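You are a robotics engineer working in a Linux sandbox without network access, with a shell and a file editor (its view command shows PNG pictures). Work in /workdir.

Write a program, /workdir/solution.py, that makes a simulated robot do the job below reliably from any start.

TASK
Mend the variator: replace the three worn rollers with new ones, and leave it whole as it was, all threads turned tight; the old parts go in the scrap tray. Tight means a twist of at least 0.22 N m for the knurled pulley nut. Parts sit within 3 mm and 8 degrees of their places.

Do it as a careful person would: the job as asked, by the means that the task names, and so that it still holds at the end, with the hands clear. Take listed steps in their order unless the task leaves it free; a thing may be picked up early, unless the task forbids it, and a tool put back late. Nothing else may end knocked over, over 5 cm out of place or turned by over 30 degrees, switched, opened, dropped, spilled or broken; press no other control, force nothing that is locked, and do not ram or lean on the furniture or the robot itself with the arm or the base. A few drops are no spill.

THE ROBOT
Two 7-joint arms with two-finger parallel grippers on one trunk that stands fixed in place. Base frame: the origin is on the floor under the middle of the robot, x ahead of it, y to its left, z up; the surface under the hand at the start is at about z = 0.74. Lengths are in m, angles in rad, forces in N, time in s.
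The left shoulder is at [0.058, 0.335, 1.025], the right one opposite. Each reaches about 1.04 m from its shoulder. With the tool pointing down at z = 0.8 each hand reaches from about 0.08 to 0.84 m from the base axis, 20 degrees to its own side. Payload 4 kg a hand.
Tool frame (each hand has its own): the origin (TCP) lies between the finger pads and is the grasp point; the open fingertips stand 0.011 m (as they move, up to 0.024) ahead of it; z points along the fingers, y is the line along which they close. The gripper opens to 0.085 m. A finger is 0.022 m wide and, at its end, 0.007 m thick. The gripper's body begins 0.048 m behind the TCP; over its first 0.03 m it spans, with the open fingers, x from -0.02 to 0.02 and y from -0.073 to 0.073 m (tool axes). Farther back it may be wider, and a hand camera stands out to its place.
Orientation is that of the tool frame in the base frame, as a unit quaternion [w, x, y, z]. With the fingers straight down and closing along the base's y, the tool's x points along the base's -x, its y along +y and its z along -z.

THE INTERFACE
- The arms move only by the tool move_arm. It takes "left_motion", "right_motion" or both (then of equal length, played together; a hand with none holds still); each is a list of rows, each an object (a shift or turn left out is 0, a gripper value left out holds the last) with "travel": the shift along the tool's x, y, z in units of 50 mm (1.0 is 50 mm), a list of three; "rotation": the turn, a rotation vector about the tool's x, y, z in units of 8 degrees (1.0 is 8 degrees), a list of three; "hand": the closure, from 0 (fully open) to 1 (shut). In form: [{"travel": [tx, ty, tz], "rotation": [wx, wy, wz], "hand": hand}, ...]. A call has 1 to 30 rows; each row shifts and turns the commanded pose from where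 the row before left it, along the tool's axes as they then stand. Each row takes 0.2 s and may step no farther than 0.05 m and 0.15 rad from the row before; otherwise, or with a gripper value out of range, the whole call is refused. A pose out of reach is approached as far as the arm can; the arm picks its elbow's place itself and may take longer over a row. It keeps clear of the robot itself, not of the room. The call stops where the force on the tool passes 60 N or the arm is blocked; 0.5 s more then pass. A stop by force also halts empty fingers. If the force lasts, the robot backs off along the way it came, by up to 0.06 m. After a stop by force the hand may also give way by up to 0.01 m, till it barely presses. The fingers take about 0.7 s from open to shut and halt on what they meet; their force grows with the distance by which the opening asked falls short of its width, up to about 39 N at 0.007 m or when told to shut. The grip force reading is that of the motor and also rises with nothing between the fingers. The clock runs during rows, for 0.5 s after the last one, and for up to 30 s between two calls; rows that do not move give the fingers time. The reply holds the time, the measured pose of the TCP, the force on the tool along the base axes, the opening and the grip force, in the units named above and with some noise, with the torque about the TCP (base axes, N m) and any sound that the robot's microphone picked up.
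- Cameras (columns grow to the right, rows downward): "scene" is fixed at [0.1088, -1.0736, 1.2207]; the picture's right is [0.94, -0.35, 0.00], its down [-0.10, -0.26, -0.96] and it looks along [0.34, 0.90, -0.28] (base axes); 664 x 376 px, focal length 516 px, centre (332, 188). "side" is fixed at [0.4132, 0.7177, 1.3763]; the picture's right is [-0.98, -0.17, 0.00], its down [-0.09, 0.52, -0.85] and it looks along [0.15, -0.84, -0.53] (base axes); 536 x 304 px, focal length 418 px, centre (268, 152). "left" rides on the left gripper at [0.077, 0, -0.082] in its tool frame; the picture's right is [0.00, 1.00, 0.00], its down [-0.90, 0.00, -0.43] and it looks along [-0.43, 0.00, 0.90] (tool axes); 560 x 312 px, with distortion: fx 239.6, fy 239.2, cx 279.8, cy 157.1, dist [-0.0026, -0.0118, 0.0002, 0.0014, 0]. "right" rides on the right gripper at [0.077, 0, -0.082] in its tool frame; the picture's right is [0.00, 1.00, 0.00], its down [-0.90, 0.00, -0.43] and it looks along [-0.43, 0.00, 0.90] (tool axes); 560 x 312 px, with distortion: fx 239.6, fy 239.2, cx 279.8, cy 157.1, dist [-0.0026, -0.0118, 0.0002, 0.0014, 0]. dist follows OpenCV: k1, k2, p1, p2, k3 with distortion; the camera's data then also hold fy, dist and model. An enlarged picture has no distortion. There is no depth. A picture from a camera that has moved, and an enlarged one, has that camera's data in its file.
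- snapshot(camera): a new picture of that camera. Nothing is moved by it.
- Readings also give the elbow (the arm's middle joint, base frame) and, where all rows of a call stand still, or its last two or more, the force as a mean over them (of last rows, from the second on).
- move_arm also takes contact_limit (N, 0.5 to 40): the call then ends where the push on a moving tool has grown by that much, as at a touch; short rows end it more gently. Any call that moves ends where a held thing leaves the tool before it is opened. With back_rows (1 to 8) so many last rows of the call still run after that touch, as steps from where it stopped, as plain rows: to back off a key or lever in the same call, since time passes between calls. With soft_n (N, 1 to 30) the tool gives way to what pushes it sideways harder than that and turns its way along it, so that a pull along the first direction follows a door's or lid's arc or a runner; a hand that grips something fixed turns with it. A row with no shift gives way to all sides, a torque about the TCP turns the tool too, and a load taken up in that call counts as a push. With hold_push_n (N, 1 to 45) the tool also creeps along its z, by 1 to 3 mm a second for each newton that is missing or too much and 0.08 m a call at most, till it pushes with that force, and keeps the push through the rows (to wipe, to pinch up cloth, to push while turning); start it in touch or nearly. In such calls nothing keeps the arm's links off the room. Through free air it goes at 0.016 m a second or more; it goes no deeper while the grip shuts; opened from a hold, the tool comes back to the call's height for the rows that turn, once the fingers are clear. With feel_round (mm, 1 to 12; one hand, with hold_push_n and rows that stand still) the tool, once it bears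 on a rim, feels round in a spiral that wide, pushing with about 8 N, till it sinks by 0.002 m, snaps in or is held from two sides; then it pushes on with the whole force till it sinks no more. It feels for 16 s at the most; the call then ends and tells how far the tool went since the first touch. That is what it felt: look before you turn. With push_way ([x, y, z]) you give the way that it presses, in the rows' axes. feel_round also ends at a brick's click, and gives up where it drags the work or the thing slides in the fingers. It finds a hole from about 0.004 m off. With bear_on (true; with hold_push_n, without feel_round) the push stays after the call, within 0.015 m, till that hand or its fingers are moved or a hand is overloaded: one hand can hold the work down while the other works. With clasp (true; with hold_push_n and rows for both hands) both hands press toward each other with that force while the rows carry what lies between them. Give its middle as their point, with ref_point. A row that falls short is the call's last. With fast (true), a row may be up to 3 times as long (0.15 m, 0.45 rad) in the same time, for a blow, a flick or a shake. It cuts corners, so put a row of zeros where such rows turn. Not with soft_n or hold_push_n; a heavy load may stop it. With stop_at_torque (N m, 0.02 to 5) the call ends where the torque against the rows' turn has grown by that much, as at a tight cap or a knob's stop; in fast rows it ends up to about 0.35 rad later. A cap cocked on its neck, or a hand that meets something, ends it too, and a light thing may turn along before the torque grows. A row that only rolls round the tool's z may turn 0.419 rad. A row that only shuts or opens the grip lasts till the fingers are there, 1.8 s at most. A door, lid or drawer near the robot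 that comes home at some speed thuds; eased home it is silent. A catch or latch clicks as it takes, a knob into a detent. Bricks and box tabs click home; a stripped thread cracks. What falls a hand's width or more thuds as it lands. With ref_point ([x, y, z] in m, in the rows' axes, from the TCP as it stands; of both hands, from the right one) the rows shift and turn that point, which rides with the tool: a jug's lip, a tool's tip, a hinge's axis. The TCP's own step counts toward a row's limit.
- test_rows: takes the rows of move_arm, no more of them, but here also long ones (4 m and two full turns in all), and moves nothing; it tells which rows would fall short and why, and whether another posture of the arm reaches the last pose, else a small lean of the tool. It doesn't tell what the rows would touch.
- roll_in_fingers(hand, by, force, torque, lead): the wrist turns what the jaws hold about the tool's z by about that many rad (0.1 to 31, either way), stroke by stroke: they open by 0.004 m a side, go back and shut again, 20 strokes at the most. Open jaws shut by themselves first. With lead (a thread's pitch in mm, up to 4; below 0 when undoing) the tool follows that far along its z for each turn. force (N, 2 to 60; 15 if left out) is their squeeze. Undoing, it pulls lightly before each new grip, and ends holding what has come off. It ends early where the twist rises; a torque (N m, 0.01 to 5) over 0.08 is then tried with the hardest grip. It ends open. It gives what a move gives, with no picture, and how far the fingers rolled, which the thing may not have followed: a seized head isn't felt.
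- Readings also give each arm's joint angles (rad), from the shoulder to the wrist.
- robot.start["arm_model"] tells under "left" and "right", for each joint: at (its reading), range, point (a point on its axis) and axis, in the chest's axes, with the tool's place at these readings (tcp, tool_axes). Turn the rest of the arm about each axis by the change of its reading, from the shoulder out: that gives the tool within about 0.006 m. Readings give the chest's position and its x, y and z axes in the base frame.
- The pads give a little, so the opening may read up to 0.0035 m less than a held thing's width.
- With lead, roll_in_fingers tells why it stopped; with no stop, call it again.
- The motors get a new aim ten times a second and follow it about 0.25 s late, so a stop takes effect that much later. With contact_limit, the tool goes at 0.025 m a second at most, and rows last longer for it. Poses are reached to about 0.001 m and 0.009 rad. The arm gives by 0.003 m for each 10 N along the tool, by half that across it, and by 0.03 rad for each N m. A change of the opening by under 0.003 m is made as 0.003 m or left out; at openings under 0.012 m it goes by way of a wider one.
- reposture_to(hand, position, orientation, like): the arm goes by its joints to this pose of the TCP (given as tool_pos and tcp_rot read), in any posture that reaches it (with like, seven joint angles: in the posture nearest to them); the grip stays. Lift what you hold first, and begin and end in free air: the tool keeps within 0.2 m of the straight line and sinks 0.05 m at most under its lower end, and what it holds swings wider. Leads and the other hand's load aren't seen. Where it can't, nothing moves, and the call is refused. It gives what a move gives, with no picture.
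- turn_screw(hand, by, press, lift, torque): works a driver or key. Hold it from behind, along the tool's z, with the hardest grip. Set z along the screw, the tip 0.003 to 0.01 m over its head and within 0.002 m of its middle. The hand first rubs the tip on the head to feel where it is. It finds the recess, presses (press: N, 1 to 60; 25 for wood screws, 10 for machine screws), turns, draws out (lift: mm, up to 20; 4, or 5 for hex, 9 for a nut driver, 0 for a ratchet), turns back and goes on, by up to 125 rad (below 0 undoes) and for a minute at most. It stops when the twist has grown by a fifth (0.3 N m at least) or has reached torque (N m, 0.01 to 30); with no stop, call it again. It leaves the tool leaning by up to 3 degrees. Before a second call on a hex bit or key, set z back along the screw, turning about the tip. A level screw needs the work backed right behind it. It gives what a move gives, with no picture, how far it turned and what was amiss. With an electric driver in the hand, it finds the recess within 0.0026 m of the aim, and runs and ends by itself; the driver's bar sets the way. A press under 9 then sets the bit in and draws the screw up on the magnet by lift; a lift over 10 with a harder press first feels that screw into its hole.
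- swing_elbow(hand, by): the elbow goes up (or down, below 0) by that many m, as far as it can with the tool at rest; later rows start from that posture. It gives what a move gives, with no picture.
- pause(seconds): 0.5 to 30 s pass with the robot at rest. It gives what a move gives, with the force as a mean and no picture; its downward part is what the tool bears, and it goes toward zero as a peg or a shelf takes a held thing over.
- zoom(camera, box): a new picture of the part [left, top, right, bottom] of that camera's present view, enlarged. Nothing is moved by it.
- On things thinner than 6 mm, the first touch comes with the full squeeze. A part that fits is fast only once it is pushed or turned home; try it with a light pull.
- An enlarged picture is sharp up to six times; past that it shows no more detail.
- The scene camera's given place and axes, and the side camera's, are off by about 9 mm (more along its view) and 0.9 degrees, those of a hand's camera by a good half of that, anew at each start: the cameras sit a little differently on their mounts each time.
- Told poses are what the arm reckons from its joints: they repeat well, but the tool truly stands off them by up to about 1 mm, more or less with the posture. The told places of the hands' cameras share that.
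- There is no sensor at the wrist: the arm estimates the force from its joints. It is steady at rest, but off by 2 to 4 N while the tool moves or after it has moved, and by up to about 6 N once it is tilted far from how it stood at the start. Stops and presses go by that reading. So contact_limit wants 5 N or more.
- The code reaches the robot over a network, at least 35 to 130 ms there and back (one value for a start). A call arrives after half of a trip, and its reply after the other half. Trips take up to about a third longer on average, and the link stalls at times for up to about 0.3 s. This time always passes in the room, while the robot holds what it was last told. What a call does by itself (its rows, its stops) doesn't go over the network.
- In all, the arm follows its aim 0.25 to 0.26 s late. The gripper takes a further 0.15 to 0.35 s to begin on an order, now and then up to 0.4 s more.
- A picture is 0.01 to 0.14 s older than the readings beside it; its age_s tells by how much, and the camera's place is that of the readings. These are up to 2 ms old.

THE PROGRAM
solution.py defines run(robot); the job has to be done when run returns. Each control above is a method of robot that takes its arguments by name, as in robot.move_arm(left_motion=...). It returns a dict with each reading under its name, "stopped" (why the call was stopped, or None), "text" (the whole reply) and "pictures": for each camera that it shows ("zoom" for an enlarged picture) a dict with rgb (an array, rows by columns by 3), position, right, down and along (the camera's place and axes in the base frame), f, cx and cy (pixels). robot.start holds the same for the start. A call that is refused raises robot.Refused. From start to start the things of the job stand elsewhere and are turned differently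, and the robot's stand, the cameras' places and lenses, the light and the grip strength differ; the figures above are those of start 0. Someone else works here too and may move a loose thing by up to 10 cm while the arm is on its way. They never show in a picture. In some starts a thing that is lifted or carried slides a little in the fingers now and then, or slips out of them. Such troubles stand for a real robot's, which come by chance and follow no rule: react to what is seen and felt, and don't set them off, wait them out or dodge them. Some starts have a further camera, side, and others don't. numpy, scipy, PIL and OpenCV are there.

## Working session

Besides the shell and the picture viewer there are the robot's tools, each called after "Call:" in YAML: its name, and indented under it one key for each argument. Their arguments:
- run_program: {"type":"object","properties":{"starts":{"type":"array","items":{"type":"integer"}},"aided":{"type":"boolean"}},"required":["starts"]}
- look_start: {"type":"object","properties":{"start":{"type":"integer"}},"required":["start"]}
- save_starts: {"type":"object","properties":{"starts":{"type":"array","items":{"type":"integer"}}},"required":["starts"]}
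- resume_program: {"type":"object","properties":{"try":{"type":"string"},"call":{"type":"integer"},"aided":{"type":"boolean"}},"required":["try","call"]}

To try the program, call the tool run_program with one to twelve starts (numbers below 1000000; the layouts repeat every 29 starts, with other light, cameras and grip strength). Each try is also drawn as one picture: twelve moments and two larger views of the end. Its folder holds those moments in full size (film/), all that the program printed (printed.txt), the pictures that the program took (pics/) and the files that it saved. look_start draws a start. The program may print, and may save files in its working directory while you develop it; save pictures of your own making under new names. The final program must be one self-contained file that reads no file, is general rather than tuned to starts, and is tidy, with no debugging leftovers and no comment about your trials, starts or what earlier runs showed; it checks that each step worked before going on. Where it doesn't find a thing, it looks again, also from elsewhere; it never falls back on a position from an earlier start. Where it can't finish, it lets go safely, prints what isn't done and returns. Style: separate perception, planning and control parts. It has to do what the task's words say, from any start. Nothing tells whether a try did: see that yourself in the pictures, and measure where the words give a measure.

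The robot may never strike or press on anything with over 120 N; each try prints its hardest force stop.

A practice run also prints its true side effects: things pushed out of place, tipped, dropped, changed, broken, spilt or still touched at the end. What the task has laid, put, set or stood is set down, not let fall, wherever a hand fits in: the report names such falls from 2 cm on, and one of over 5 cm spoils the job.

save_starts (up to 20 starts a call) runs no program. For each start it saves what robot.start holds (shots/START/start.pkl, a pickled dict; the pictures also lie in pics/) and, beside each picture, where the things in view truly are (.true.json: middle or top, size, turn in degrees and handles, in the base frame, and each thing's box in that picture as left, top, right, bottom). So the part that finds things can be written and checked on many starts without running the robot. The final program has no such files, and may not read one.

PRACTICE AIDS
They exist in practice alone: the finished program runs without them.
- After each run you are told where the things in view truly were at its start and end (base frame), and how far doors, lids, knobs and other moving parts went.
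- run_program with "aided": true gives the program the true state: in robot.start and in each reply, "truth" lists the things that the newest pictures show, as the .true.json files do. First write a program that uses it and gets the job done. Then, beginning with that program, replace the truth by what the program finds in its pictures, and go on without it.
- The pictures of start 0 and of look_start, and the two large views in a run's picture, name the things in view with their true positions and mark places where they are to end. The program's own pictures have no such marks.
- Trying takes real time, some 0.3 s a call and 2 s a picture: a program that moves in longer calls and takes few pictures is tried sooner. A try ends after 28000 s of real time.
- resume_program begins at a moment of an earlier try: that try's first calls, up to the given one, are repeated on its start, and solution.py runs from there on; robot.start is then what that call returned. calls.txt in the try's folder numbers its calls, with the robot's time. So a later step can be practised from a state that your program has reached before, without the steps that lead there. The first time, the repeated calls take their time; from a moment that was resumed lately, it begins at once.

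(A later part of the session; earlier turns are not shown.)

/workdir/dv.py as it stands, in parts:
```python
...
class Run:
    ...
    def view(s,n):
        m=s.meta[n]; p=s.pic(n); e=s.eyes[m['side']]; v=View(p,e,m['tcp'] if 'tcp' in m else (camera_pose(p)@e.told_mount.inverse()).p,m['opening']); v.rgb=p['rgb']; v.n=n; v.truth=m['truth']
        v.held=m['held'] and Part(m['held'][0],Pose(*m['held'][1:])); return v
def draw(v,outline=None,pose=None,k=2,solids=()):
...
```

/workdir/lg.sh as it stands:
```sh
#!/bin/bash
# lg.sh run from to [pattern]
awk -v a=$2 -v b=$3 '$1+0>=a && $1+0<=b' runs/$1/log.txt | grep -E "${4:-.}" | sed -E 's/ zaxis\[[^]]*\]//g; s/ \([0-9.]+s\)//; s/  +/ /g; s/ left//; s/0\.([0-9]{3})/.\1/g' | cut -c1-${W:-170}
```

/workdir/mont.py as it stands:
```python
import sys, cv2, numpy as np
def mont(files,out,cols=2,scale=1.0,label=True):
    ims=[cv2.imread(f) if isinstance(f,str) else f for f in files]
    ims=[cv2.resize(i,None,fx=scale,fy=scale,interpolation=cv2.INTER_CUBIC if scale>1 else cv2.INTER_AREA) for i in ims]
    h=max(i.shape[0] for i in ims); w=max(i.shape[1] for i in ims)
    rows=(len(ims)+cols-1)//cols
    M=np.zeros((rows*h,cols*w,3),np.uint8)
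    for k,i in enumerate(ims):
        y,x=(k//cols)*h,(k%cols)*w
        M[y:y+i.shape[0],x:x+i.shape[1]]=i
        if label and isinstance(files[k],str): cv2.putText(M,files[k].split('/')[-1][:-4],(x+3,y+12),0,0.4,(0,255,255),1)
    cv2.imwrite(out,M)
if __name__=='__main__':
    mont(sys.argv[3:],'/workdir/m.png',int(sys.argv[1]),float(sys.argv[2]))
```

Call:
run_program:
  starts: [30,38,46,51,56,54,31,57,58,61,62,63]
  aided: true

```text
start 30: the program ran to its end; ended at 985 s after 371 calls; force stops 0; side effects: none; picture: runs/017_start30/film.png
truly, at the start (base frame, m): blue roller middle [0.465, -0.079, 0.751], turned -81.0 degrees; blue roller middle [0.725, 0.151, 0.751], turned -142.0 degrees; yellow roller middle [0.61, 0.148, 0.801], turned 90.0 degrees; blue roller middle [0.522, 0.063, 0.751], turned -66.0 degrees; yellow roller middle [0.577, 0.091, 0.801], turned -150.0 degrees; ramp plate middle [0.61, 0.11, 0.822], turned -90.0 degrees; knurled pulley nut middle [0.61, 0.11, 0.838], turned -90.0 degrees; worn roller middle [0.577, 0.129, 0.801], turned 150.0 degrees; scrap tray top [0.636, -0.138, 0.744], turned -91.0 degrees; roller cradle middle [0.54, -0.11, 0.745], turned -90.0 degrees; scrap tray middle [0.636, -0.138, 0.754], turned -91.0 degrees
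truly, at the end (base frame, m): blue roller middle [0.577, 0.129, 0.801], turned -30.0 degrees; yellow roller middle [0.643, 0.091, 0.801], turned -30.0 degrees; blue roller middle [0.61, 0.072, 0.801], turned 90.0 degrees; yellow roller middle [0.61, 0.148, 0.801], turned 90.0 degrees; blue roller middle [0.643, 0.129, 0.801], turned 30.0 degrees; ramp plate middle [0.611, 0.11, 0.822], turned -90.0 degrees; knurled pulley nut middle [0.61, 0.11, 0.838], turned -129.0 degrees; worn roller middle [0.618, -0.167, 0.755], turned 0.0 degrees; worn roller middle [0.638, -0.097, 0.755], turned -90.0 degrees; worn roller middle [0.636, -0.126, 0.755], turned 90.0 degrees; scrap tray top [0.636, -0.138, 0.744], turned -91.0 degrees; roller cradle middle [0.68, 0.33, 0.745], turned -90.0 degrees
394s put_down the place for the worn roller is not free; 636s refuse the plate does not go in; 682s grip the fingers missed the plate; 692s measure the plate is not where it was; 985s END

start 38: the program ran to its end; ended at 612 s after 250 calls; force stops 0; side effects: none; picture: runs/017_start38/film.png
truly, at the start (base frame, m): blue roller middle [0.714, 0.113, 0.751], turned -43.0 degrees; blue roller middle [0.421, -0.063, 0.751], turned 30.0 degrees; yellow roller middle [0.61, 0.098, 0.801], turned 90.0 degrees; blue roller middle [0.684, -0.028, 0.751], turned 15.0 degrees; yellow roller middle [0.577, 0.041, 0.801], turned -150.0 degrees; ramp plate middle [0.61, 0.06, 0.822], turned -90.0 degrees; knurled pulley nut middle [0.61, 0.06, 0.838], turned -90.0 degrees; worn roller middle [0.61, 0.022, 0.801], turned -90.0 degrees; scrap tray top [0.642, -0.167, 0.744], turned -100.0 degrees; roller cradle middle [0.54, -0.16, 0.745], turned -90.0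 degrees; scrap tray middle [0.642, -0.167, 0.754], turned -100.0 degrees; roller cradle middle [0.68, 0.28, 0.745], turned -90.0 degrees; roller cradle middle [0.73, -0.16, 0.745], turned -90.0 degrees; leaflet middle [0.853, 0.153, 0.873], turned -91.0 degrees
truly, at the end (base frame, m): blue roller middle [0.578, 0.079, 0.801], turned -30.0 degrees; blue roller middle [0.643, 0.08, 0.801], turned 30.0 degrees; yellow roller middle [0.61, 0.098, 0.801], turned 90.0 degrees; blue roller middle [0.609, 0.022, 0.801], turned -90.0 degrees; yellow roller middle [0.577, 0.041, 0.801], turned -150.0 degrees; ramp plate middle [0.611, 0.06, 0.822], turned -90.0 degrees; knurled pulley nut middle [0.6, 0.16, 0.747], turned 163.0 degrees; worn roller middle [0.652, -0.181, 0.756], turned -22.0 degrees; worn roller middle [0.647, -0.143, 0.755], turned -45.0 degrees; worn roller middle [0.611, -0.175, 0.755], turned 157.0 degrees; scrap tray top [0.642, -0.167, 0.744], turned -100.0 degrees; roller cradle middle [0.68, 0.28, 0.745], turned -90.0 degrees; roller cradle middle [0.54, -0.16, 0.745], turned -90.0 degrees
Not done: the nut is not tight. Reason: a place cannot be looked at.
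312s travel the nut slipped out of the fingers; 525s travel the new roller slipped out of the fingers; 608s inspect a place cannot be looked at; 608s inspect a place cannot be looked at; 608s inspect a place cannot be looked at; 608s inspect a place cannot be looked at; 608s inspect a place cannot be looked at; 612s END

start 46: the program ran to its end; ended at 981 s after 303 calls; force stops 0; side effects: none; picture: runs/017_start46/film.png
truly, at the start (base frame, m): blue roller middle [0.534, -0.15, 0.751], turned 33.0 degrees; blue roller middle [0.651, -0.127, 0.751], turned -112.0 degrees; yellow roller middle [0.66, 0.198, 0.801], turned 90.0 degrees; blue roller middle [0.513, 0.197, 0.751], turned 99.0 degrees; yellow roller middle [0.627, 0.141, 0.801], turned -150.0 degrees; ramp plate middle [0.66, 0.16, 0.822], turned -90.0 degrees; knurled pulley nut middle [0.66, 0.16, 0.838], turned -90.0 degrees; worn roller middle [0.66, 0.122, 0.801], turned -90.0 degrees; worn roller middle [0.627, 0.179, 0.801], turned 150.0 degrees; scrap tray top [0.674, -0.028, 0.744], turned -84.0 degrees; roller cradle middle [0.59, -0.06, 0.745], turned -90.0 degrees; scrap tray middle [0.674, -0.028, 0.754], turned -84.0 degrees; roller cradle middle [0.73, 0.38, 0.745], turned -90.0 degrees
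truly, at the end (base frame, m): blue roller middle [0.628, 0.18, 0.801], turned -30.0 degrees; yellow roller middle [0.693, 0.141, 0.801], turned -30.0 degrees; blue roller middle [0.661, 0.121, 0.801], turned 90.0 degrees; yellow roller middle [0.66, 0.198, 0.801], turned 90.0 degrees; blue roller middle [0.693, 0.179, 0.801], turned -150.0 degrees; yellow roller middle [0.627, 0.141, 0.801], turned -150.0 degrees; ramp plate middle [0.661, 0.16, 0.822], turned -90.0 degrees; knurled pulley nut middle [0.66, 0.16, 0.838], turned -97.0 degrees; worn roller middle [0.658, -0.058, 0.755], turned 0.0 degrees; worn roller middle [0.692, 0.003, 0.755], turned 23.0 degrees; worn roller middle [0.651, -0.003, 0.755], turned -157.0 degrees; scrap tray top [0.674, -0.028, 0.744], turned -84.0 degrees; roller cradle middle [0.73, 0.38, 0.745], turned -90.0 degrees
981s END

start 51: the program ran to its end; ended at 905 s after 306 calls; force stops 0; side effects: none; picture: runs/017_start51/film.png
truly, at the start (base frame, m): blue roller middle [0.746, 0.073, 0.751], turned 163.0 degrees; blue roller middle [0.407, -0.159, 0.749], turned 3.0 degrees; yellow roller middle [0.61, 0.098, 0.801], turned 90.0 degrees; blue roller middle [0.502, 0.16, 0.751], turned 80.0 degrees; yellow roller middle [0.577, 0.041, 0.801], turned -150.0 degrees; ramp plate middle [0.611, 0.06, 0.822], turned -90.0 degrees; knurled pulley nut middle [0.61, 0.06, 0.838], turned -90.0 degrees; worn roller middle [0.61, 0.022, 0.801], turned -90.0 degrees; worn roller middle [0.577, 0.079, 0.801], turned 150.0 degrees; scrap tray top [0.646, -0.167, 0.744], turned -90.0 degrees; scrap tray middle [0.646, -0.167, 0.754], turned -90.0 degrees; roller cradle middle [0.417, -0.062, 0.745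], turned -104.0 degrees; roller cradle middle [0.73, -0.16, 0.745], turned -90.0 degrees
truly, at the end (base frame, m): blue roller middle [0.61, 0.023, 0.801], turned 90.0 degrees; yellow roller middle [0.643, 0.041, 0.801], turned -30.0 degrees; blue roller middle [0.578, 0.079, 0.801], turned -30.0 degrees; yellow roller middle [0.61, 0.098, 0.801], turned 89.0 degrees; blue roller middle [0.642, 0.079, 0.801], turned -150.0 degrees; ramp plate middle [0.611, 0.06, 0.822], turned -90.0 degrees; knurled pulley nut middle [0.61, 0.06, 0.838], turned -96.0 degrees; worn roller middle [0.658, -0.178, 0.756], turned -23.0 degrees; worn roller middle [0.65, -0.141, 0.755], turned -68.0 degrees; worn roller middle [0.617, -0.182, 0.756], turned -180.0 degrees; scrap tray top [0.646, -0.167, 0.744], turned -90.0 degrees; roller cradle middle [0.68, 0.28, 0.745], turned -90.0 degrees
452s put_down the place for the worn roller is not free; 905s END

start 56: the program ran to its end; ended at 856 s after 307 calls; force stops 0; side effects: none; picture: runs/017_start56/film.png
truly, at the start (base frame, m): blue roller middle [0.626, -0.209, 0.751], turned 6.0 degrees; blue roller middle [0.643, 0.062, 0.751], turned 155.0 degrees; yellow roller middle [0.66, 0.198, 0.801], turned 90.0 degrees; blue roller middle [0.408, 0.092, 0.751], turned 86.0 degrees; yellow roller middle [0.627, 0.141, 0.801], turned -150.0 degrees; ramp plate middle [0.661, 0.16, 0.822], turned -90.0 degrees; knurled pulley nut middle [0.66, 0.16, 0.838], turned -90.0 degrees; worn roller middle [0.627, 0.179, 0.801], turned 150.0 degrees; scrap tray top [0.698, -0.033, 0.744], turned -92.0 degrees; roller cradle middle [0.59, -0.06, 0.745], turned -90.0 degrees; scrap tray middle [0.698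, -0.033, 0.754], turned -92.0 degrees
truly, at the end (base frame, m): blue roller middle [0.661, 0.122, 0.801], turned 90.0 degrees; yellow roller middle [0.693, 0.141, 0.801], turned -30.0 degrees; blue roller middle [0.627, 0.179, 0.801], turned 150.0 degrees; yellow roller middle [0.66, 0.198, 0.801], turned 90.0 degrees; blue roller middle [0.692, 0.178, 0.801], turned -150.0 degrees; yellow roller middle [0.627, 0.141, 0.801], turned -150.0 degrees; ramp plate middle [0.661, 0.16, 0.822], turned -90.0 degrees; knurled pulley nut middle [0.66, 0.16, 0.838], turned -96.0 degrees; worn roller middle [0.679, -0.047, 0.755], turned 0.0 degrees; worn roller middle [0.682, -0.005, 0.755], turned 0.0 degrees; worn roller middle [0.721, -0.006, 0.755], turned 180.0 degrees; scrap tray top [0.698, -0.033, 0.744], turned -92.0 degrees; roller cradle middle [0.73, 0.38, 0.745], turned -90.0 degrees
433s take the new roller has been moved; 434s measure the new roller is not where it was; 856s END

start 54: the program ran to its end; ended at 878 s after 290 calls; force stops 0; side effects: none; picture: runs/017_start54/film.png
truly, at the start (base frame, m): blue roller middle [0.55, 0.076, 0.751], turned 82.0 degrees; blue roller middle [0.68, -0.162, 0.751], turned 90.0 degrees; yellow roller middle [0.66, 0.198, 0.801], turned 90.0 degrees; blue roller middle [0.536, -0.172, 0.751], turned -6.0 degrees; yellow roller middle [0.627, 0.141, 0.801], turned -150.0 degrees; ramp plate middle [0.661, 0.16, 0.822], turned -90.0 degrees; knurled pulley nut middle [0.66, 0.16, 0.838], turned -90.0 degrees; worn roller middle [0.66, 0.122, 0.801], turned -90.0 degrees; worn roller middle [0.627, 0.179, 0.801], turned 150.0 degrees; scrap tray top [0.683, -0.011, 0.744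], turned -73.0 degrees; roller cradle middle [0.59, -0.06, 0.745], turned -90.0 degrees; scrap tray middle [0.683, -0.011, 0.754], turned -73.0 degrees; roller cradle middle [0.73, 0.38, 0.745], turned -90.0 degrees; roller cradle middle [0.78, -0.06, 0.745], turned -90.0 degrees
truly, at the end (base frame, m): blue roller middle [0.693, 0.179, 0.801], turned -150.0 degrees; yellow roller middle [0.693, 0.141, 0.801], turned -30.0 degrees; blue roller middle [0.659, 0.122, 0.801], turned -90.0 degrees; yellow roller middle [0.66, 0.198, 0.801], turned 90.0 degrees; blue roller middle [0.627, 0.18, 0.801], turned -30.0 degrees; yellow roller middle [0.627, 0.141, 0.801], turned -149.0 degrees; ramp plate middle [0.661, 0.16, 0.822], turned -90.0 degrees; knurled pulley nut middle [0.66, 0.16, 0.838], turned -99.0 degrees; worn roller middle [0.668, -0.03, 0.755], turned 23.0 degrees; worn roller middle [0.697, 0.021, 0.755], turned 23.0 degrees; worn roller middle [0.656, 0.01, 0.755], turned -157.0 degrees; scrap tray top [0.683, -0.011, 0.744], turned -73.0 degrees; roller cradle middle [0.73, 0.38, 0.745], turned -90.0 degrees
508s grip the fingers missed the new roller; 512s measure the new roller is not where it was; 877s END

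start 31: the program ran to its end; ended at 860 s after 278 calls; force stops 0; side effects: none; picture: runs/017_start31/film.png
truly, at the start (base frame, m): blue roller middle [0.518, 0.109, 0.752], turned -7.0 degrees; blue roller middle [0.4, -0.059, 0.751], turned 81.0 degrees; yellow roller middle [0.61, 0.148, 0.801], turned 90.0 degrees; blue roller middle [0.464, -0.003, 0.751], turned -47.0 degrees; yellow roller middle [0.577, 0.091, 0.801], turned -150.0 degrees; ramp plate middle [0.611, 0.11, 0.822], turned -90.0 degrees; knurled pulley nut middle [0.61, 0.11, 0.838], turned -90.0 degrees; worn roller middle [0.577, 0.129, 0.801], turned 150.0 degrees; scrap tray top [0.638, -0.12, 0.744], turned -102.0 degrees; roller cradle middle [0.54, -0.11, 0.745], turned -90.0 degrees; scrap tray middle [0.638, -0.12, 0.754], turned -102.0 degrees; roller cradle middle [0.68, 0.33, 0.745], turned -90.0 degrees; roller cradle middle [0.73, -0.11, 0.745], turned -90.0 degrees
truly, at the end (base frame, m): blue roller middle [0.642, 0.129, 0.801], turned 30.0 degrees; yellow roller middle [0.643, 0.091, 0.801], turned -30.0 degrees; blue roller middle [0.577, 0.128, 0.801], turned 150.0 degrees; yellow roller middle [0.61, 0.148, 0.801], turned 90.0 degrees; blue roller middle [0.611, 0.072, 0.801], turned -90.0 degrees; ramp plate middle [0.61, 0.11, 0.822], turned -91.0 degrees; knurled pulley nut middle [0.61, 0.11, 0.838], turned -86.0 degrees; worn roller middle [0.633, -0.155, 0.756], turned -90.0 degrees; worn roller middle [0.626, -0.088, 0.755], turned -23.0 degrees; worn roller middle [0.638, -0.125, 0.755], turned 90.0 degrees; scrap tray top [0.638, -0.12, 0.744], turned -102.0 degrees; roller cradle middle [0.68, 0.33, 0.745], turned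 -90.0 degrees
43s measure the worn roller is not where it was; 860s END

start 57: the program ran to its end; ended at 855 s after 272 calls; force stops 0; side effects: none; picture: runs/017_start57/film.png
truly, at the start (base frame, m): blue roller middle [0.722, -0.213, 0.751], turned 134.0 degrees; blue roller middle [0.723, 0.247, 0.751], turned 151.0 degrees; yellow roller middle [0.71, 0.148, 0.801], turned 90.0 degrees; blue roller middle [0.527, 0.047, 0.751], turned -17.0 degrees; ramp plate middle [0.71, 0.11, 0.822], turned -90.0 degrees; knurled pulley nut middle [0.71, 0.11, 0.838], turned -90.0 degrees; worn roller middle [0.677, 0.129, 0.801], turned 150.0 degrees; scrap tray top [0.726, -0.109, 0.744], turned -81.0 degrees; roller cradle middle [0.64, -0.11, 0.745], turned -90.0 degrees; scrap tray middle [0.726, -0.109, 0.754], turned -81.0 degrees
truly, at the end (base frame, m): blue roller middle [0.71, 0.073, 0.801], turned 90.0 degrees; yellow roller middle [0.743, 0.091, 0.801], turned -30.0 degrees; blue roller middle [0.678, 0.13, 0.801], turned 150.0 degrees; yellow roller middle [0.71, 0.148, 0.801], turned 90.0 degrees; blue roller middle [0.743, 0.13, 0.801], turned 30.0 degrees; ramp plate middle [0.71, 0.11, 0.822], turned -90.0 degrees; knurled pulley nut middle [0.71, 0.11, 0.838], turned -151.0 degrees; worn roller middle [0.752, -0.133, 0.755], turned -22.0 degrees; worn roller middle [0.723, -0.086, 0.756], turned -67.0 degrees; worn roller middle [0.728, -0.123, 0.755], turned 112.0 degrees; scrap tray top [0.726, -0.109, 0.744], turned -81.0 degrees
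855s END

start 58: the program ran to its end; ended at 1050 s after 299 calls; force stops 0; side effects: none; picture: runs/017_start58/film.png
truly, at the start (base frame, m): blue roller middle [0.551, 0.081, 0.751], turned 71.0 degrees; blue roller middle [0.798, -0.014, 0.751], turned 172.0 degrees; blue roller middle [0.418, -0.157, 0.751], turned -13.0 degrees; yellow roller middle [0.627, 0.041, 0.801], turned -150.0 degrees; ramp plate middle [0.661, 0.06, 0.822], turned -90.0 degrees; knurled pulley nut middle [0.66, 0.06, 0.838], turned -90.0 degrees; worn roller middle [0.66, 0.022, 0.801], turned -90.0 degrees; scrap tray top [0.696, -0.126, 0.744], turned -94.0 degrees; roller cradle middle [0.59, -0.16, 0.745], turned -90.0 degrees
truly, at the end (base frame, m): blue roller middle [0.693, 0.079, 0.801], turned 29.0 degrees; blue roller middle [0.66, 0.021, 0.801], turned 90.0 degrees; blue roller middle [0.628, 0.079, 0.801], turned -31.0 degrees; ramp plate middle [0.661, 0.06, 0.822], turned -90.0 degrees; knurled pulley nut middle [0.66, 0.06, 0.838], turned -19.0 degrees; worn roller middle [0.693, -0.154, 0.755], turned -67.0 degrees; worn roller middle [0.698, -0.092, 0.756], turned -67.0 degrees; worn roller middle [0.69, -0.12, 0.756], turned 135.0 degrees; scrap tray top [0.696, -0.126, 0.744], turned -94.0 degrees; roller cradle middle [0.73, 0.28, 0.745], turned -90.0 degrees; roller cradle middle [0.59, -0.16, 0.745], turned -90.0 degrees
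394s grip the fingers missed the nut; 1050s END

start 61: the program ran to its end; ended at 966 s after 298 calls; force stops 0; side effects: none; picture: runs/017_start61/film.png
truly, at the start (base frame, m): blue roller middle [0.4, 0.062, 0.751], turned -32.0 degrees; blue roller middle [0.731, 0.202, 0.751], turned 29.0 degrees; yellow roller middle [0.61, 0.248, 0.801], turned 90.0 degrees; blue roller middle [0.577, -0.117, 0.751], turned -158.0 degrees; yellow roller middle [0.577, 0.191, 0.801], turned -150.0 degrees; ramp plate middle [0.61, 0.21, 0.822], turned -90.0 degrees; knurled pulley nut middle [0.61, 0.21, 0.838], turned -90.0 degrees; worn roller middle [0.577, 0.229, 0.801], turned 150.0 degrees; scrap tray top [0.635, -0.004, 0.744], turned -107.0 degrees; roller cradle middle [0.68, 0.43, 0.745], turned -90.0 degrees; roller cradle middle [0.54, -0.01, 0.745], turned -90.0 degrees
truly, at the end (base frame, m): blue roller middle [0.644, 0.229, 0.801], turned 30.0 degrees; yellow roller middle [0.643, 0.191, 0.801], turned -30.0 degrees; blue roller middle [0.577, 0.229, 0.801], turned -30.0 degrees; yellow roller middle [0.61, 0.248, 0.801], turned 90.0 degrees; blue roller middle [0.61, 0.172, 0.801], turned 90.0 degrees; ramp plate middle [0.61, 0.21, 0.822], turned -89.0 degrees; knurled pulley nut middle [0.61, 0.21, 0.838], turned 70.0 degrees; worn roller middle [0.636, -0.007, 0.755], turned -90.0 degrees; worn roller middle [0.652, 0.037, 0.755], turned 68.0 degrees; worn roller middle [0.626, 0.029, 0.755], turned -180.0 degrees; scrap tray top [0.635, -0.004, 0.744], turned -107.0 degrees; roller cradle middle [0.68, 0.43, 0.745], turned -90.0 degrees
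576s inspect a place cannot be looked at; 966s END

start 62: the program ran to its end; ended at 586 s after 236 calls; force stops 0; side effects: none; picture: runs/017_start62/film.png
truly, at the start (base frame, m): blue roller middle [0.516, -0.013, 0.751], turned -109.0 degrees; yellow roller middle [0.693, 0.041, 0.801], turned -30.0 degrees; blue roller middle [0.632, 0.17, 0.751], turned -142.0 degrees; blue roller middle [0.548, 0.121, 0.751], turned -51.0 degrees; yellow roller middle [0.627, 0.041, 0.801], turned -150.0 degrees; ramp plate middle [0.661, 0.06, 0.822], turned -90.0 degrees; knurled pulley nut middle [0.66, 0.06, 0.838], turned -90.0 degrees; worn roller middle [0.66, 0.022, 0.801], turned -90.0 degrees; worn roller middle [0.627, 0.079, 0.801], turned 150.0 degrees; scrap tray top [0.668, -0.123, 0.744], turned -91.0 degrees; roller cradle middle [0.59, -0.16, 0.745], turned -90.0 degrees; roller cradle middle [0.73, 0.28, 0.745], turned -90.0 degrees; scrap tray middle [0.668, -0.123, 0.754], turned -91.0 degrees
truly, at the end (base frame, m): blue roller middle [0.628, 0.079, 0.801], turned -30.0 degrees; yellow roller middle [0.693, 0.041, 0.801], turned -30.0 degrees; blue roller middle [0.661, 0.022, 0.801], turned -90.0 degrees; blue roller middle [0.694, 0.079, 0.801], turned 30.0 degrees; yellow roller middle [0.627, 0.041, 0.801], turned -150.0 degrees; ramp plate middle [0.661, 0.06, 0.822], turned -90.0 degrees; knurled pulley nut middle [0.565, 0.224, 0.747], turned 80.0 degrees; worn roller middle [0.68, -0.135, 0.756], turned -23.0 degrees; worn roller middle [0.672, -0.097, 0.755], turned -67.0 degrees; worn roller middle [0.65, -0.136, 0.755], turned 157.0 degrees; scrap tray top [0.668, -0.123, 0.744], turned -91.0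 degrees; roller cradle middle [0.73, 0.28, 0.745], turned -90.0 degrees; roller cradle middle [0.59, -0.16, 0.745], turned -90.0 degrees
Not done: the nut is not tight. Reason: a place cannot be looked at.
576s inspect a place cannot be looked at; 577s inspect a place cannot be looked at; 578s inspect a place cannot be looked at; 579s inspect a place cannot be looked at; 580s inspect a place cannot be looked at; 582s inspect a place cannot be looked at; 583s inspect a place cannot be looked at; 586s END

start 63: the program ran to its end; ended at 842 s after 288 calls; force stops 0; side effects: none; picture: runs/017_start63/film.png
truly, at the start (base frame, m): blue roller middle [0.563, 0.252, 0.751], turned 104.0 degrees; blue roller middle [0.481, 0.077, 0.751], turned 55.0 degrees; blue roller middle [0.689, 0.008, 0.751], turned 85.0 degrees; yellow roller middle [0.577, 0.091, 0.801], turned -150.0 degrees; ramp plate middle [0.61, 0.11, 0.822], turned -90.0 degrees; knurled pulley nut middle [0.61, 0.11, 0.838], turned -90.0 degrees; worn roller middle [0.61, 0.072, 0.801], turned -90.0 degrees; worn roller middle [0.577, 0.129, 0.801], turned 150.0 degrees; scrap tray top [0.643, -0.098, 0.744], turned -89.0 degrees; roller cradle middle [0.54, -0.11, 0.745], turned -90.0 degrees; scrap tray middle [0.643, -0.098, 0.754], turned -89.0 degrees; roller cradle middle [0.68, 0.33, 0.745], turned -90.0 degrees; roller cradle middle [0.73, -0.11, 0.745], turned -90.0 degrees
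truly, at the end (base frame, m): blue roller middle [0.577, 0.129, 0.801], turned 150.0 degrees; yellow roller middle [0.643, 0.091, 0.801], turned -30.0 degrees; blue roller middle [0.642, 0.129, 0.801], turned 30.0 degrees; blue roller middle [0.61, 0.072, 0.801], turned 90.0 degrees; yellow roller middle [0.577, 0.091, 0.801], turned -150.0 degrees; ramp plate middle [0.61, 0.11, 0.822], turned -91.0 degrees; knurled pulley nut middle [0.61, 0.11, 0.838], turned -108.0 degrees; worn roller middle [0.624, -0.114, 0.755], turned 0.0 degrees; worn roller middle [0.644, -0.056, 0.755], turned -90.0 degrees; worn roller middle [0.644, -0.085, 0.755], turned -90.0 degrees; scrap tray top [0.643, -0.098, 0.744], turned -89.0 degrees; roller cradle middle [0.68, 0.33, 0.745], turned -90.0 degrees
842s END
```

```bash
cd /workdir; W=190 ./lg.sh 017_start62 560 578 "." | head -12; W=190 ./lg.sh 017_start30 600 700 "." | head -90
```

```text
 560.4 #219 travel P(.6593,.0598,.8874|y-13.9) at P(.6579,.0601,.8873|y-13.8) tw3.41/3.33 o.0307 F[-0.6, -0.6, -2.5]
 560.4 #219 check_hold
 560.4 #220 locate_held plate:P(.0002,-.0004,.0287|y-13.8) V220 -> P(.0002,.0000,.0278|y-14.2) TRUE err_mm [-0.7 0. 1.1] yaw -90.0 tilt 0
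 563.9 #222 arrive P(.6593,.0602,.8755|y-14.2) errs [ 1. -0.2 -0.5] [ 0. 0.2 -0.1]
 569.5 #223 touch P(.6593,.0602,.8395|y-14.2) -> False err_mm [ 0.7 0.1 -2.9] F[-0.4, -0.4, 2.5]
 569.5 #223 lower_on_shaft -> P(.6593,.0602,.8415|y-14.2) 
 573.2 #225 hover_over plate
 574.4 #226 travel P(.6597,.0601,.8872|y-24.6) at P(.6593,.0605,.8875|y-24.4) tw3.23/3.14 o.0445 F[-0.6, 0.0, -0.2]
 574.4 #227 on_axis V227 plate P(.6597,.0601,.8137|y-0.1) -> P(.6597,.0601,.8139|y-0.1) agree 0.75 TRUE err_mm [-1.3 0.1 0.4] yaw -90.0 tilt 0
 574.4 #227 hover_over -> plate:P(.6597,.0601,.8139|y-0.1) 
 574.4 #227 take_flat nut:P(.9233,-.0841,.7397|y0.0)
 576.0 #228 measure nut:P(.9233,-.0841,.7397|y0.0)
 602.0 #248 touch P(.4046,.0321,.7698|y-45.0) .0030 -> False err_mm [ 0.6 0.2 -1. ] F[-0.3, -1.0, 0.2]
 603.9 #249 grip plate:P(.4046,.0321,.7413|y-30.1) .0314 at P(.4047,.0315,.7707|y-45.2) tw3.25/3.08 o.0307 F[0.5, -0.6, 0.8]
 605.5 #250 seat_plate 
 605.5 #250 lower_on_shaft 0 .0340 .0120
 609.2 #251 travel P(.6105,.1095,.8890|y-15.3) at P(.6108,.1097,.8885|y-15.6) tw3.28/3.26 o.0307 F[-0.4, -0.8, -1.5]
 609.2 #251 check_hold
 609.2 #252 locate_held plate:P(-.0006,-.0002,.0294|y-15.1) V252 -> P(-.0007,.0000,.0292|y-15.5) TRUE err_mm [-0.7 -0.1 1.8] yaw -90.0 tilt 0
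 611.0 #253 arrive P(.6106,.1097,.8778|y-15.7) errs [0. 0.2 0.9]
 619.5 #257 touch P(.6106,.1097,.8418|y-15.7) -> True err_mm [ 0.4 0.2 -10.8] F[0.4, -1.8, -2.7]
 619.5 #257 lower_on_shaft -> P(.6106,.1097,.8438|y-15.7) 
 620.7 #258 press_and_turn .0300 at P(.6113,.1095,.8527|y-16.9) tw3.26/3.23 o.0295 F[-2.2, -0.3, 4.3]
 622.5 #259 press_and_turn -.0600 at P(.6112,.1094,.8527|y-14.0) tw3.31/3.28 o.0295 F[-2.6, 0.2, 4.9]
 624.9 #260 press_and_turn .0900 at P(.6111,.1094,.8525|y-18.8) tw3.24/3.20 o.0295 F[-1.0, 1.1, 5.0]
 627.9 #261 press_and_turn -.1200 at P(.6108,.1096,.8524|y-12.3) tw3.34/3.31 o.0295 F[0.5, 0.6, 1.3]
 631.5 #262 press_and_turn .1500 at P(.6110,.1091,.8521|y-20.6) tw3.21/3.17 o.0295 F[1.0, -2.3, 4.3]
 635.7 #263 press_and_turn -.1800 at P(.6099,.1093,.8515|y-11.7) tw3.35/3.33 o.0307 F[-1.9, -1.1, 3.6]
 635.7 #263 refuse 
 635.7 #263 !! TROUBLE refuse the plate does not go in
 635.7 #263 recover 
 638.5 #265 straighten right at P(.4586,-.4760,1.0243|y91.7) tw5.00/5.08 o.0852 F[-0.8, 1.7, 0.9]
 638.5 #265 rest right
 638.5 #265 put_aside
 638.5 #265 put_down P(.4204,-.1285,.7698|y-41.9) bench
 642.4 #266 travel P(.4204,-.1285,.8148|y-41.9) at P(.4206,-.1293,.8154|y-41.5) tw3.42/3.33 o.0307 F[-0.1, -0.6, -3.7]
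 642.4 #267 looks_free V267 bench [ 0.42 -.128 .7406] .0615 -> True 
 642.4 #267 check_hold
 642.4 #268 locate_held plate:P(-.0007,.0000,.0292|y-15.5) V268 -> P(-.0005,.0001,.0283|y-13.7) TRUE err_mm [-0.7 -0.1 1.6] yaw -118.0 tilt 0
 651.6 #273 touch P(.4203,-.1282,.7659|y-41.9) .0025 -> True err_mm [ 0.5 -0.1 -4.2] F[0.9, -2.2, -3.7]
 655.1 #275 look_in_channels 
 655.1 #275 two_views [0.61 0.11 .802] .0700 .0700
 657.5 #276 travel P(.5837,.1084,.9049|y2.5) at P(.5829,.1098,.9047|y2.5) tw3.57/3.59 o.0403 F[-1.1, -1.8, 0.1]
 661.2 #278 travel P(.6122,.1363,.9049|y-95.7) at P(.6120,.1363,.9049|y-95.5) tw2.00/1.82 o.0403 F[-0.5, -0.7, -0.3]
 661.2 #279 two_views -> [V277, V279] 
 661.2 #279 slot_contents [V277, V279] P(.6100,.1100,.7406|y-0.2) -> [new roller, sound roller, new roller, sound roller, new roller, sound roller] 
 661.2 #279 take_flat plate:P(.4200,-.1280,.7406|y-26.4)
 662.8 #280 measure plate:P(.4200,-.1280,.7406|y-26.4)
 662.8 #280 inspect [ 0.42 -.128 .7406]
 666.0 #281 travel P(.4349,-.1062,.8435|y-125.5) at P(.4359,-.1062,.8430|y-125.6) tw2.09/1.81 o.0444 F[0.2, 0.5, -1.2]
 666.0 #282 note V282 [] tray P(.6355,-.1387,.7406|y88.8) leaflet [.8069 .0895 .7406] nut[.596 .256] wor[ .637 -.097] nut[ .882 -.047] wor[ .636 -.125] wor[ .615 -.166] pla[ 0.42 -.128] wor[
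 666.0 #282 two_views [ 0.42 -.128 .7406] .0775
 667.7 #283 travel P(.4245,-.1020,.8435|y-100.9) at P(.4237,-.1023,.8438|y-100.8) tw2.48/2.26 o.0444 F[0.0, -1.5, -0.4]
 672.2 #285 travel P(.3936,-.1272,.8435|y-2.8) at P(.3939,-.1265,.8429|y-2.9) tw3.99/4.03 o.0444 F[-0.5, -0.5, -0.3]
 672.2 #286 two_views -> [V284, V286] 
 672.2 #286 locate plate:P(.4200,-.1280,.7406|y-26.4) [V284, V286] .7406 -> P(.4206,-.1287,.7409|y-27.5) TRUE err_mm [-0.4 0.3 1.4] yaw -117.0 tilt 0
 672.2 #286 take plate:P(.4206,-.1287,.7409|y-27.5) G(P(.4206,-.1287,.7694|y-45.0) o.044 w.031)
 674.5 #287 travel P(.4206,-.1287,.8144|y-45.0) at P(.4203,-.1293,.8152|y-44.9) tw3.34/3.27 o.0444 F[-0.8, -0.5, 0.0]
 674.5 #288 locate_again plate:P(.4206,-.1287,.7409|y-27.5) V288 -> P(.4203,-.1284,.7409|y-27.5) TRUE err_mm [-0.7 0.6 1.4] yaw -117.0 tilt 0
 676.6 #289 arrive P(.4203,-.1284,.7944|y-45.0) errs [-0.4 -0.2 -0.1]
 679.0 #290 touch P(.4203,-.1284,.7694|y-45.0) .0030 -> False err_mm [-0.9 0.1 1.3] F[0.0, 0.0, -0.3]
 682.4 #292 !! TROUBLE grip the fingers missed the plate
 682.4 #292 recover 
 684.4 #293 straighten at P(.4200,-.1276,.8137|y-44.9) tw3.34/3.26 o.0379 F[-0.1, -2.0, -0.8]
 684.4 #293 straighten right at P(.4586,-.4760,1.0243|y91.7) tw5.00/5.08 o.0852 F[-0.8, 1.7, 0.9]
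 684.4 #293 rest right
 684.4 #293 take_flat plate:P(.4203,-.1284,.7409|y-27.5)
 685.8 #294 measure plate:P(.4203,-.1284,.7409|y-27.5)
 685.8 #294 inspect [ .4203 -.1284 .7409]
 686.8 #295 travel P(.4036,-.1079,.8438|y-51.8) at P(.4033,-.1081,.8440|y-52.1) tw3.24/3.14 o.0449 F[0.5, -1.1, -0.6]
 686.8 #296 note V296 [] tray P(.6355,-.1387,.7406|y88.8) leaflet [.8069 .0895 .7406] nut[.596 .256] wor[ .637 -.097] nut[ .882 -.047] wor[ .636 -.125] wor[ .615 -.166] pla[ 0.42 -.128] wor[
 686.8 #296 two_views [ .4203 -.1284 .7409] .0775
 688.0 #297 travel P(.4036,-.1079,.8438|y-51.8) at P(.4033,-.1082,.8435|y-52.1) tw3.24/3.14 o.0449 F[0.4, -1.1, -0.6]
 691.8 #299 travel P(.4429,-.1147,.8438|y-150.0) at P(.4436,-.1143,.8442|y-149.8) tw1.72/1.39 o.0449 F[-1.1, -1.3, -0.9]
 691.8 #300 two_views -> [V298, V300] 
 691.8 #300 locate plate:P(.4203,-.1284,.7409|y-27.5) [V298, V300] .7406 
 691.8 #300 !! TROUBLE measure the plate is not where it was
 691.8 #300 recover 
 691.8 #300 straighten at P(.4436,-.1143,.8442|y-149.8) tw1.72/1.39 o.0449 F[-1.1, -1.3, -0.9]
 691.8 #300 straighten right at P(.4586,-.4760,1.0243|y91.7) tw5.00/5.08 o.0852 F[-0.8, 1.7, 0.9]
 691.8 #300 rest right
 691.8 #300 find_missing 
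 691.8 #300 search [ .4203 -.1284 .7409]
 691.8 #300 inspect [ 0.46 -0.16 .7406] .3400
 693.6 #301 travel P(.4528,-.1697,.9884|y-124.4) at P(.4519,-.1701,.9880|y-124.1) tw2.04/1.88 o.0449 F[0.9, -1.4, -0.9]
 693.6 #302 spot_plate V302 mask .7406 -> P(.3937,-.0532,.7406|y-27.4) 
 693.6 #302 note V302 [plate] tray P(.6355,-.1387,.7406|y88.8) leaflet [.8069 .0895 .7406] nut[.596 .256] wor[ .637 -.097] nut[ .882 -.047] wor[ .647 -.123] wor[ .623 -.165] pla[ .394 -.053]
 693.6 #302 search -> True 
 693.6 #302 take_flat plate:P(.3937,-.0532,.7406|y-27.4)
 693.6 #302 measure plate:P(.3937,-.0532,.7406|y-27.4)
 693.6 #302 inspect [ .3937 -.0532 .7406]
 696.8 #303 travel P(.4075,-.0307,.8435|y-122.6) at P(.4077,-.0301,.8431|y-122.6) tw2.13/1.81 o.0449 F[0.3, -0.5, -0.1]
 696.8 #304 note V304 [] tray P(.6355,-.1387,.7406|y88.8) leaflet [.8069 .0895 .7406] nut[.596 .256] wor[ .637 -.097] nut[ .882 -.047] wor[ .647 -.123] wor[ .623 -.165] pla[ .394 -.053]
 696.8 #304 two_views [ .3937 -.0532 .7406] .0775
 698.6 #305 travel P(.3969,-.0270,.8435|y-98.1) at P(.3972,-.0277,.8432|y-98.2) tw2.50/2.24 o.0449 F[-0.1, -2.0, -0.7]
```

```bash
cd /workdir; W=170 ./lg.sh 017_start58 360 440 "." | head -40; echo; W=170 ./lg.sh 017_start54 490 513 "." | head -30
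```

```text
 391.0 #64 >> roll_in_fingers ['fingers rolled: -5.463', 'strokes: 5', 'stopped: the grip shut on nothing']
 391.0 #64 spin -8.5994 1.0000 -> the grip shut on nothing at P(.6417,.0869,.8627|y83.0) tw4.84/5.00 o.0000 F[1.2, -1.1, 1.6]
 391.0 #64 spin_nut -> the grip shut on nothing 
 391.0 #64 lift_nut 
 391.0 #65 on_axis V65 nut P(.6593,.0600,.8303|y-0.7) 
 394.0 #67 !! TROUBLE grip the fingers missed the nut
 394.0 #67 recover 
 396.0 #68 straighten at P(.6420,.0874,.9079|y83.0) tw4.86/5.00 o.0400 F[1.8, -0.3, -1.8]
 396.0 #68 straighten right at P(.4591,-.4761,1.0239|y91.9) tw5.03/5.09 o.0853 F[0.1, 0.0, 0.0]
 396.0 #68 rest right
 396.0 #68 take_off_nut 
 396.0 #68 hover_over nut
 401.3 #70 travel P(.6593,.0600,.9016|y-24.7) at P(.6592,.0600,.9014|y-24.8) tw3.16/3.14 o.0468 F[0.2, 0.2, 0.2]
 401.3 #71 on_axis V71 nut P(.6593,.0600,.8303|y-0.7) -> P(.6593,.0600,.8378|y-0.7) agree 1.00 TRUE err_mm [-0.7 0. -0.2] yaw 13.0 tilt 0
 401.3 #71 hover_over -> nut:P(.6593,.0600,.8378|y-0.7) 
 401.3 #71 spin_nut nut:P(.6593,.0600,.8378|y-0.7) -7.7592 1.0000
 403.7 #72 arrive P(.6593,.0600,.8640|y-24.7) errs [0.1 0.3 0.1]

 492.0 #158 travel P(.5068,-.1754,.8539|y2.1) at P(.5056,-.1742,.8528|y1.8) tw4.02/4.02 o.0296 F[0.0, 0.3, 1.6]
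 492.0 #159 note V159 [] tray P(.6835,-.0114,.7401|y106.3) leaflet [.8397 .1647 .7401] new[ .535 -.175] new[ .684 -.163] nut[.516 0.16 ] pla[0.58 .352] wor[.696 .021] wor
 492.0 #159 two_views [ .5346 -.1753 .7516] .0350
 493.2 #160 travel P(.5068,-.1754,.8539|y2.1) at P(.5069,-.1751,.8552|y2.3) tw4.03/4.03 o.0296 F[-1.0, -0.5, 1.3]
 496.9 #162 travel P(.5384,-.1477,.8539|y-96.0) at P(.5387,-.1486,.8535|y-96.2) tw2.36/2.25 o.0296 F[-0.1, -1.4, 1.7]
 496.9 #163 two_views -> [V161, V163] 
 496.9 #163 locate new roller:P(.5346,-.1753,.7516|y0.0) [V161, V163] .7401 -> P(.5354,-.1720,.7516|y83.9) TRUE err_mm [-0.6 -0. 0.6] yaw -6.0 tilt 0
 496.9 #163 take new roller:P(.5354,-.1720,.7516|y83.9) G(P(.5384,-.1723,.7749|y-6.1) o.030 w.018)
 500.5 #164 travel P(.5384,-.1723,.8199|y-6.1) at P(.5380,-.1716,.8198|y-5.8) tw3.86/3.85 o.0296 F[-0.1, -0.6, 1.0]
 500.5 #165 locate_again new roller:P(.5354,-.1720,.7516|y83.9) V165 -> P(.5348,-.1722,.7516|y83.8) TRUE err_mm [-1.2 -0.2 0.6] yaw -6.0 tilt 0
 502.2 #166 arrive P(.5378,-.1725,.7999|y-6.2) errs [-0.2 0.4 0.2]
 504.7 #167 touch P(.5378,-.1725,.7749|y-6.2) .0030 -> False err_mm [-0.3 0. 0.6] F[-1.1, 0.5, 2.2]
 508.1 #169 !! TROUBLE grip the fingers missed the new roller
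 508.1 #169 recover 
 511.2 #171 straighten at P(.5379,-.1727,.8188|y-6.4) tw3.85/3.84 o.0299 F[0.2, -0.6, 1.3]
 511.2 #171 straighten right at P(.4593,-.4756,1.0250|y91.6) tw4.96/5.08 o.0852 F[2.4, 0.7, -2.6]
 511.2 #171 rest right
 511.2 #171 take_new_roller 2
 511.2 #171 measure new roller:P(.5348,-.1722,.7516|y83.8)
 511.2 #171 inspect [ .5348 -.1722 .7516]
 512.5 #172 travel P(.5070,-.1724,.8539|y2.3) at P(.5070,-.1722,.8544|y2.4) tw4.02/4.03 o.0299 F[0.2, -1.0, 3.0]
 512.5 #173 note V173 [] tray P(.6835,-.0114,.7401|y106.3) leaflet [.8397 .1647 .7401] new[ .684 -.163] nut[.516 0.16 ] pla[0.58 .352] wor[.696 .021] wor[.656 0.01 ] wor[
 512.5 #173 !! TROUBLE measure the new roller is not where it was
 512.5 #173 recover 
 512.5 #173 straighten at P(.5070,-.1722,.8544|y2.4) tw4.02/4.03 o.0299 F[0.2, -1.0, 3.0]
 512.5 #173 straighten right at P(.4593,-.4756,1.0250|y91.6) tw4.96/5.08 o.0852 F[2.4, 0.7, -2.6]
 512.5 #173 rest right
 512.5 #173 take_new_roller 2
 512.5 #173 measure new roller:P(.5479,-.1051,.7516|y0.0)
 512.5 #173 inspect [ .5479 -.1051 .7516]
```

```bash
cd /workdir; cat > t7.py <<'E'
from dv import *
r=Run('017_start30')
for n in r.meta:
    if 225<n<280:
        t=r.meta[n]['truth']; print(n,[(x['centre'],x['yaw'],x['tilt']) for k in ('blue roller','ramp plate') for x in t.get(k,[])])
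r2=Run('017_start62'); 
ims=[draw(r.view(252),k=1),draw(r.view(277),k=1),draw(r.view(279),k=1),draw(r.view(282),k=1)]
mont(ims,'m.png',2)
E
python3 t7.py;  grep -n "note V" runs/017_start62/log.txt | grep -E "nut\[ ?\.92" | head -2 | cut -c1-250; grep -n "note V" runs/017_start30/log.txt | grep -E "nut\[ ?\.88" | head -1 | cut -c1-250;  grep -n "note V" runs/017_start38/log.txt | tail -1 | cut -c1-250; grep -n "note V" runs/017_start61/log.txt | tail -1 | cut -c1-250
```

```text
228 [([0.577, 0.129, 0.801], -30.0, 0), ([0.61, 0.072, 0.846], 90.0, 1), ([0.643, 0.129, 0.801], 30.0, 22), ([0.405, 0.032, 0.748], -120.0, 0)]
229 [([0.577, 0.129, 0.801], -30.0, 0), ([0.61, 0.072, 0.846], 90.0, 0), ([0.643, 0.129, 0.801], 30.0, 22), ([0.405, 0.032, 0.748], -120.0, 0)]
235 [([0.577, 0.129, 0.801], -30.0, 0), ([0.61, 0.072, 0.801], 90.0, 0), ([0.643, 0.129, 0.801], 30.0, 22), ([0.405, 0.032, 0.748], -120.0, 0)]
237 [([0.577, 0.129, 0.801], -30.0, 0), ([0.61, 0.072, 0.801], 90.0, 0), ([0.643, 0.129, 0.801], 30.0, 22), ([0.405, 0.032, 0.748], -120.0, 0)]
240 [([0.577, 0.129, 0.801], -30.0, 0), ([0.61, 0.072, 0.801], 90.0, 0), ([0.643, 0.129, 0.801], 30.0, 22), ([0.405, 0.032, 0.748], -120.0, 0)]
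242 [([0.577, 0.129, 0.801], -30.0, 0), ([0.61, 0.072, 0.801], 90.0, 0), ([0.643, 0.129, 0.801], 30.0, 22), ([0.405, 0.032, 0.748], -120.0, 0)]
244 [([0.577, 0.129, 0.801], -30.0, 0), ([0.61, 0.072, 0.801], 90.0, 0), ([0.643, 0.129, 0.801], 30.0, 22), ([0.405, 0.032, 0.748], -120.0, 0)]
246 [([0.577, 0.129, 0.801], -30.0, 0), ([0.61, 0.072, 0.801], 90.0, 0), ([0.643, 0.129, 0.801], 30.0, 22), ([0.405, 0.032, 0.748], -120.0, 0)]
252 [([0.577, 0.129, 0.801], -30.0, 0), ([0.61, 0.072, 0.801], 90.0, 0), ([0.643, 0.129, 0.801], 30.0, 22), ([0.611, 0.11, 0.866], -90.0, 0)]
267 [([0.577, 0.129, 0.801], -30.0, 0), ([0.61, 0.072, 0.801], 90.0, 0), ([0.643, 0.129, 0.801], 30.0, 22), ([0.421, -0.129, 0.794], -118.0, 0)]
268 [([0.577, 0.129, 0.801], -30.0, 0), ([0.61, 0.072, 0.801], 90.0, 0), ([0.643, 0.129, 0.801], 30.0, 22), ([0.421, -0.129, 0.794], -118.0, 0)]
277 [([0.577, 0.129, 0.801], -30.0, 0), ([0.61, 0.072, 0.801], 90.0, 0), ([0.643, 0.129, 0.801], 30.0, 22), ([0.421, -0.129, 0.748], -117.0, 0)]
279 [([0.577, 0.129, 0.801], -30.0, 0), ([0.61, 0.072, 0.801], 90.0, 0), ([0.643, 0.129, 0.801], 30.0, 22), ([0.421, -0.129, 0.748], -117.0, 0)]
313: 575.3 #229    note V229 [] tray P(0.6425,-0.1674,0.7402|y79.8) leaflet [0.7559 0.0566 0.7402] nut[ 0.808 -0.009] pla[0.548 0.272] wor[ 0.651 -0.153] wor[ 0.604 -0.186] wor[ 0.654 -0.193] nut[0.597 0.161] nut[0.812 0.066] (0.0s)
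382: 962.0 #297   note V297 [] tray P(0.6349,-0.0042,0.7409|y73.7) leaflet [0.7871 0.2282 0.7409] wor[0.623 0.033] wor[ 0.633 -0.006] nut[0.825 0.366] wor[0.649 0.04 ] (0.0s)
```

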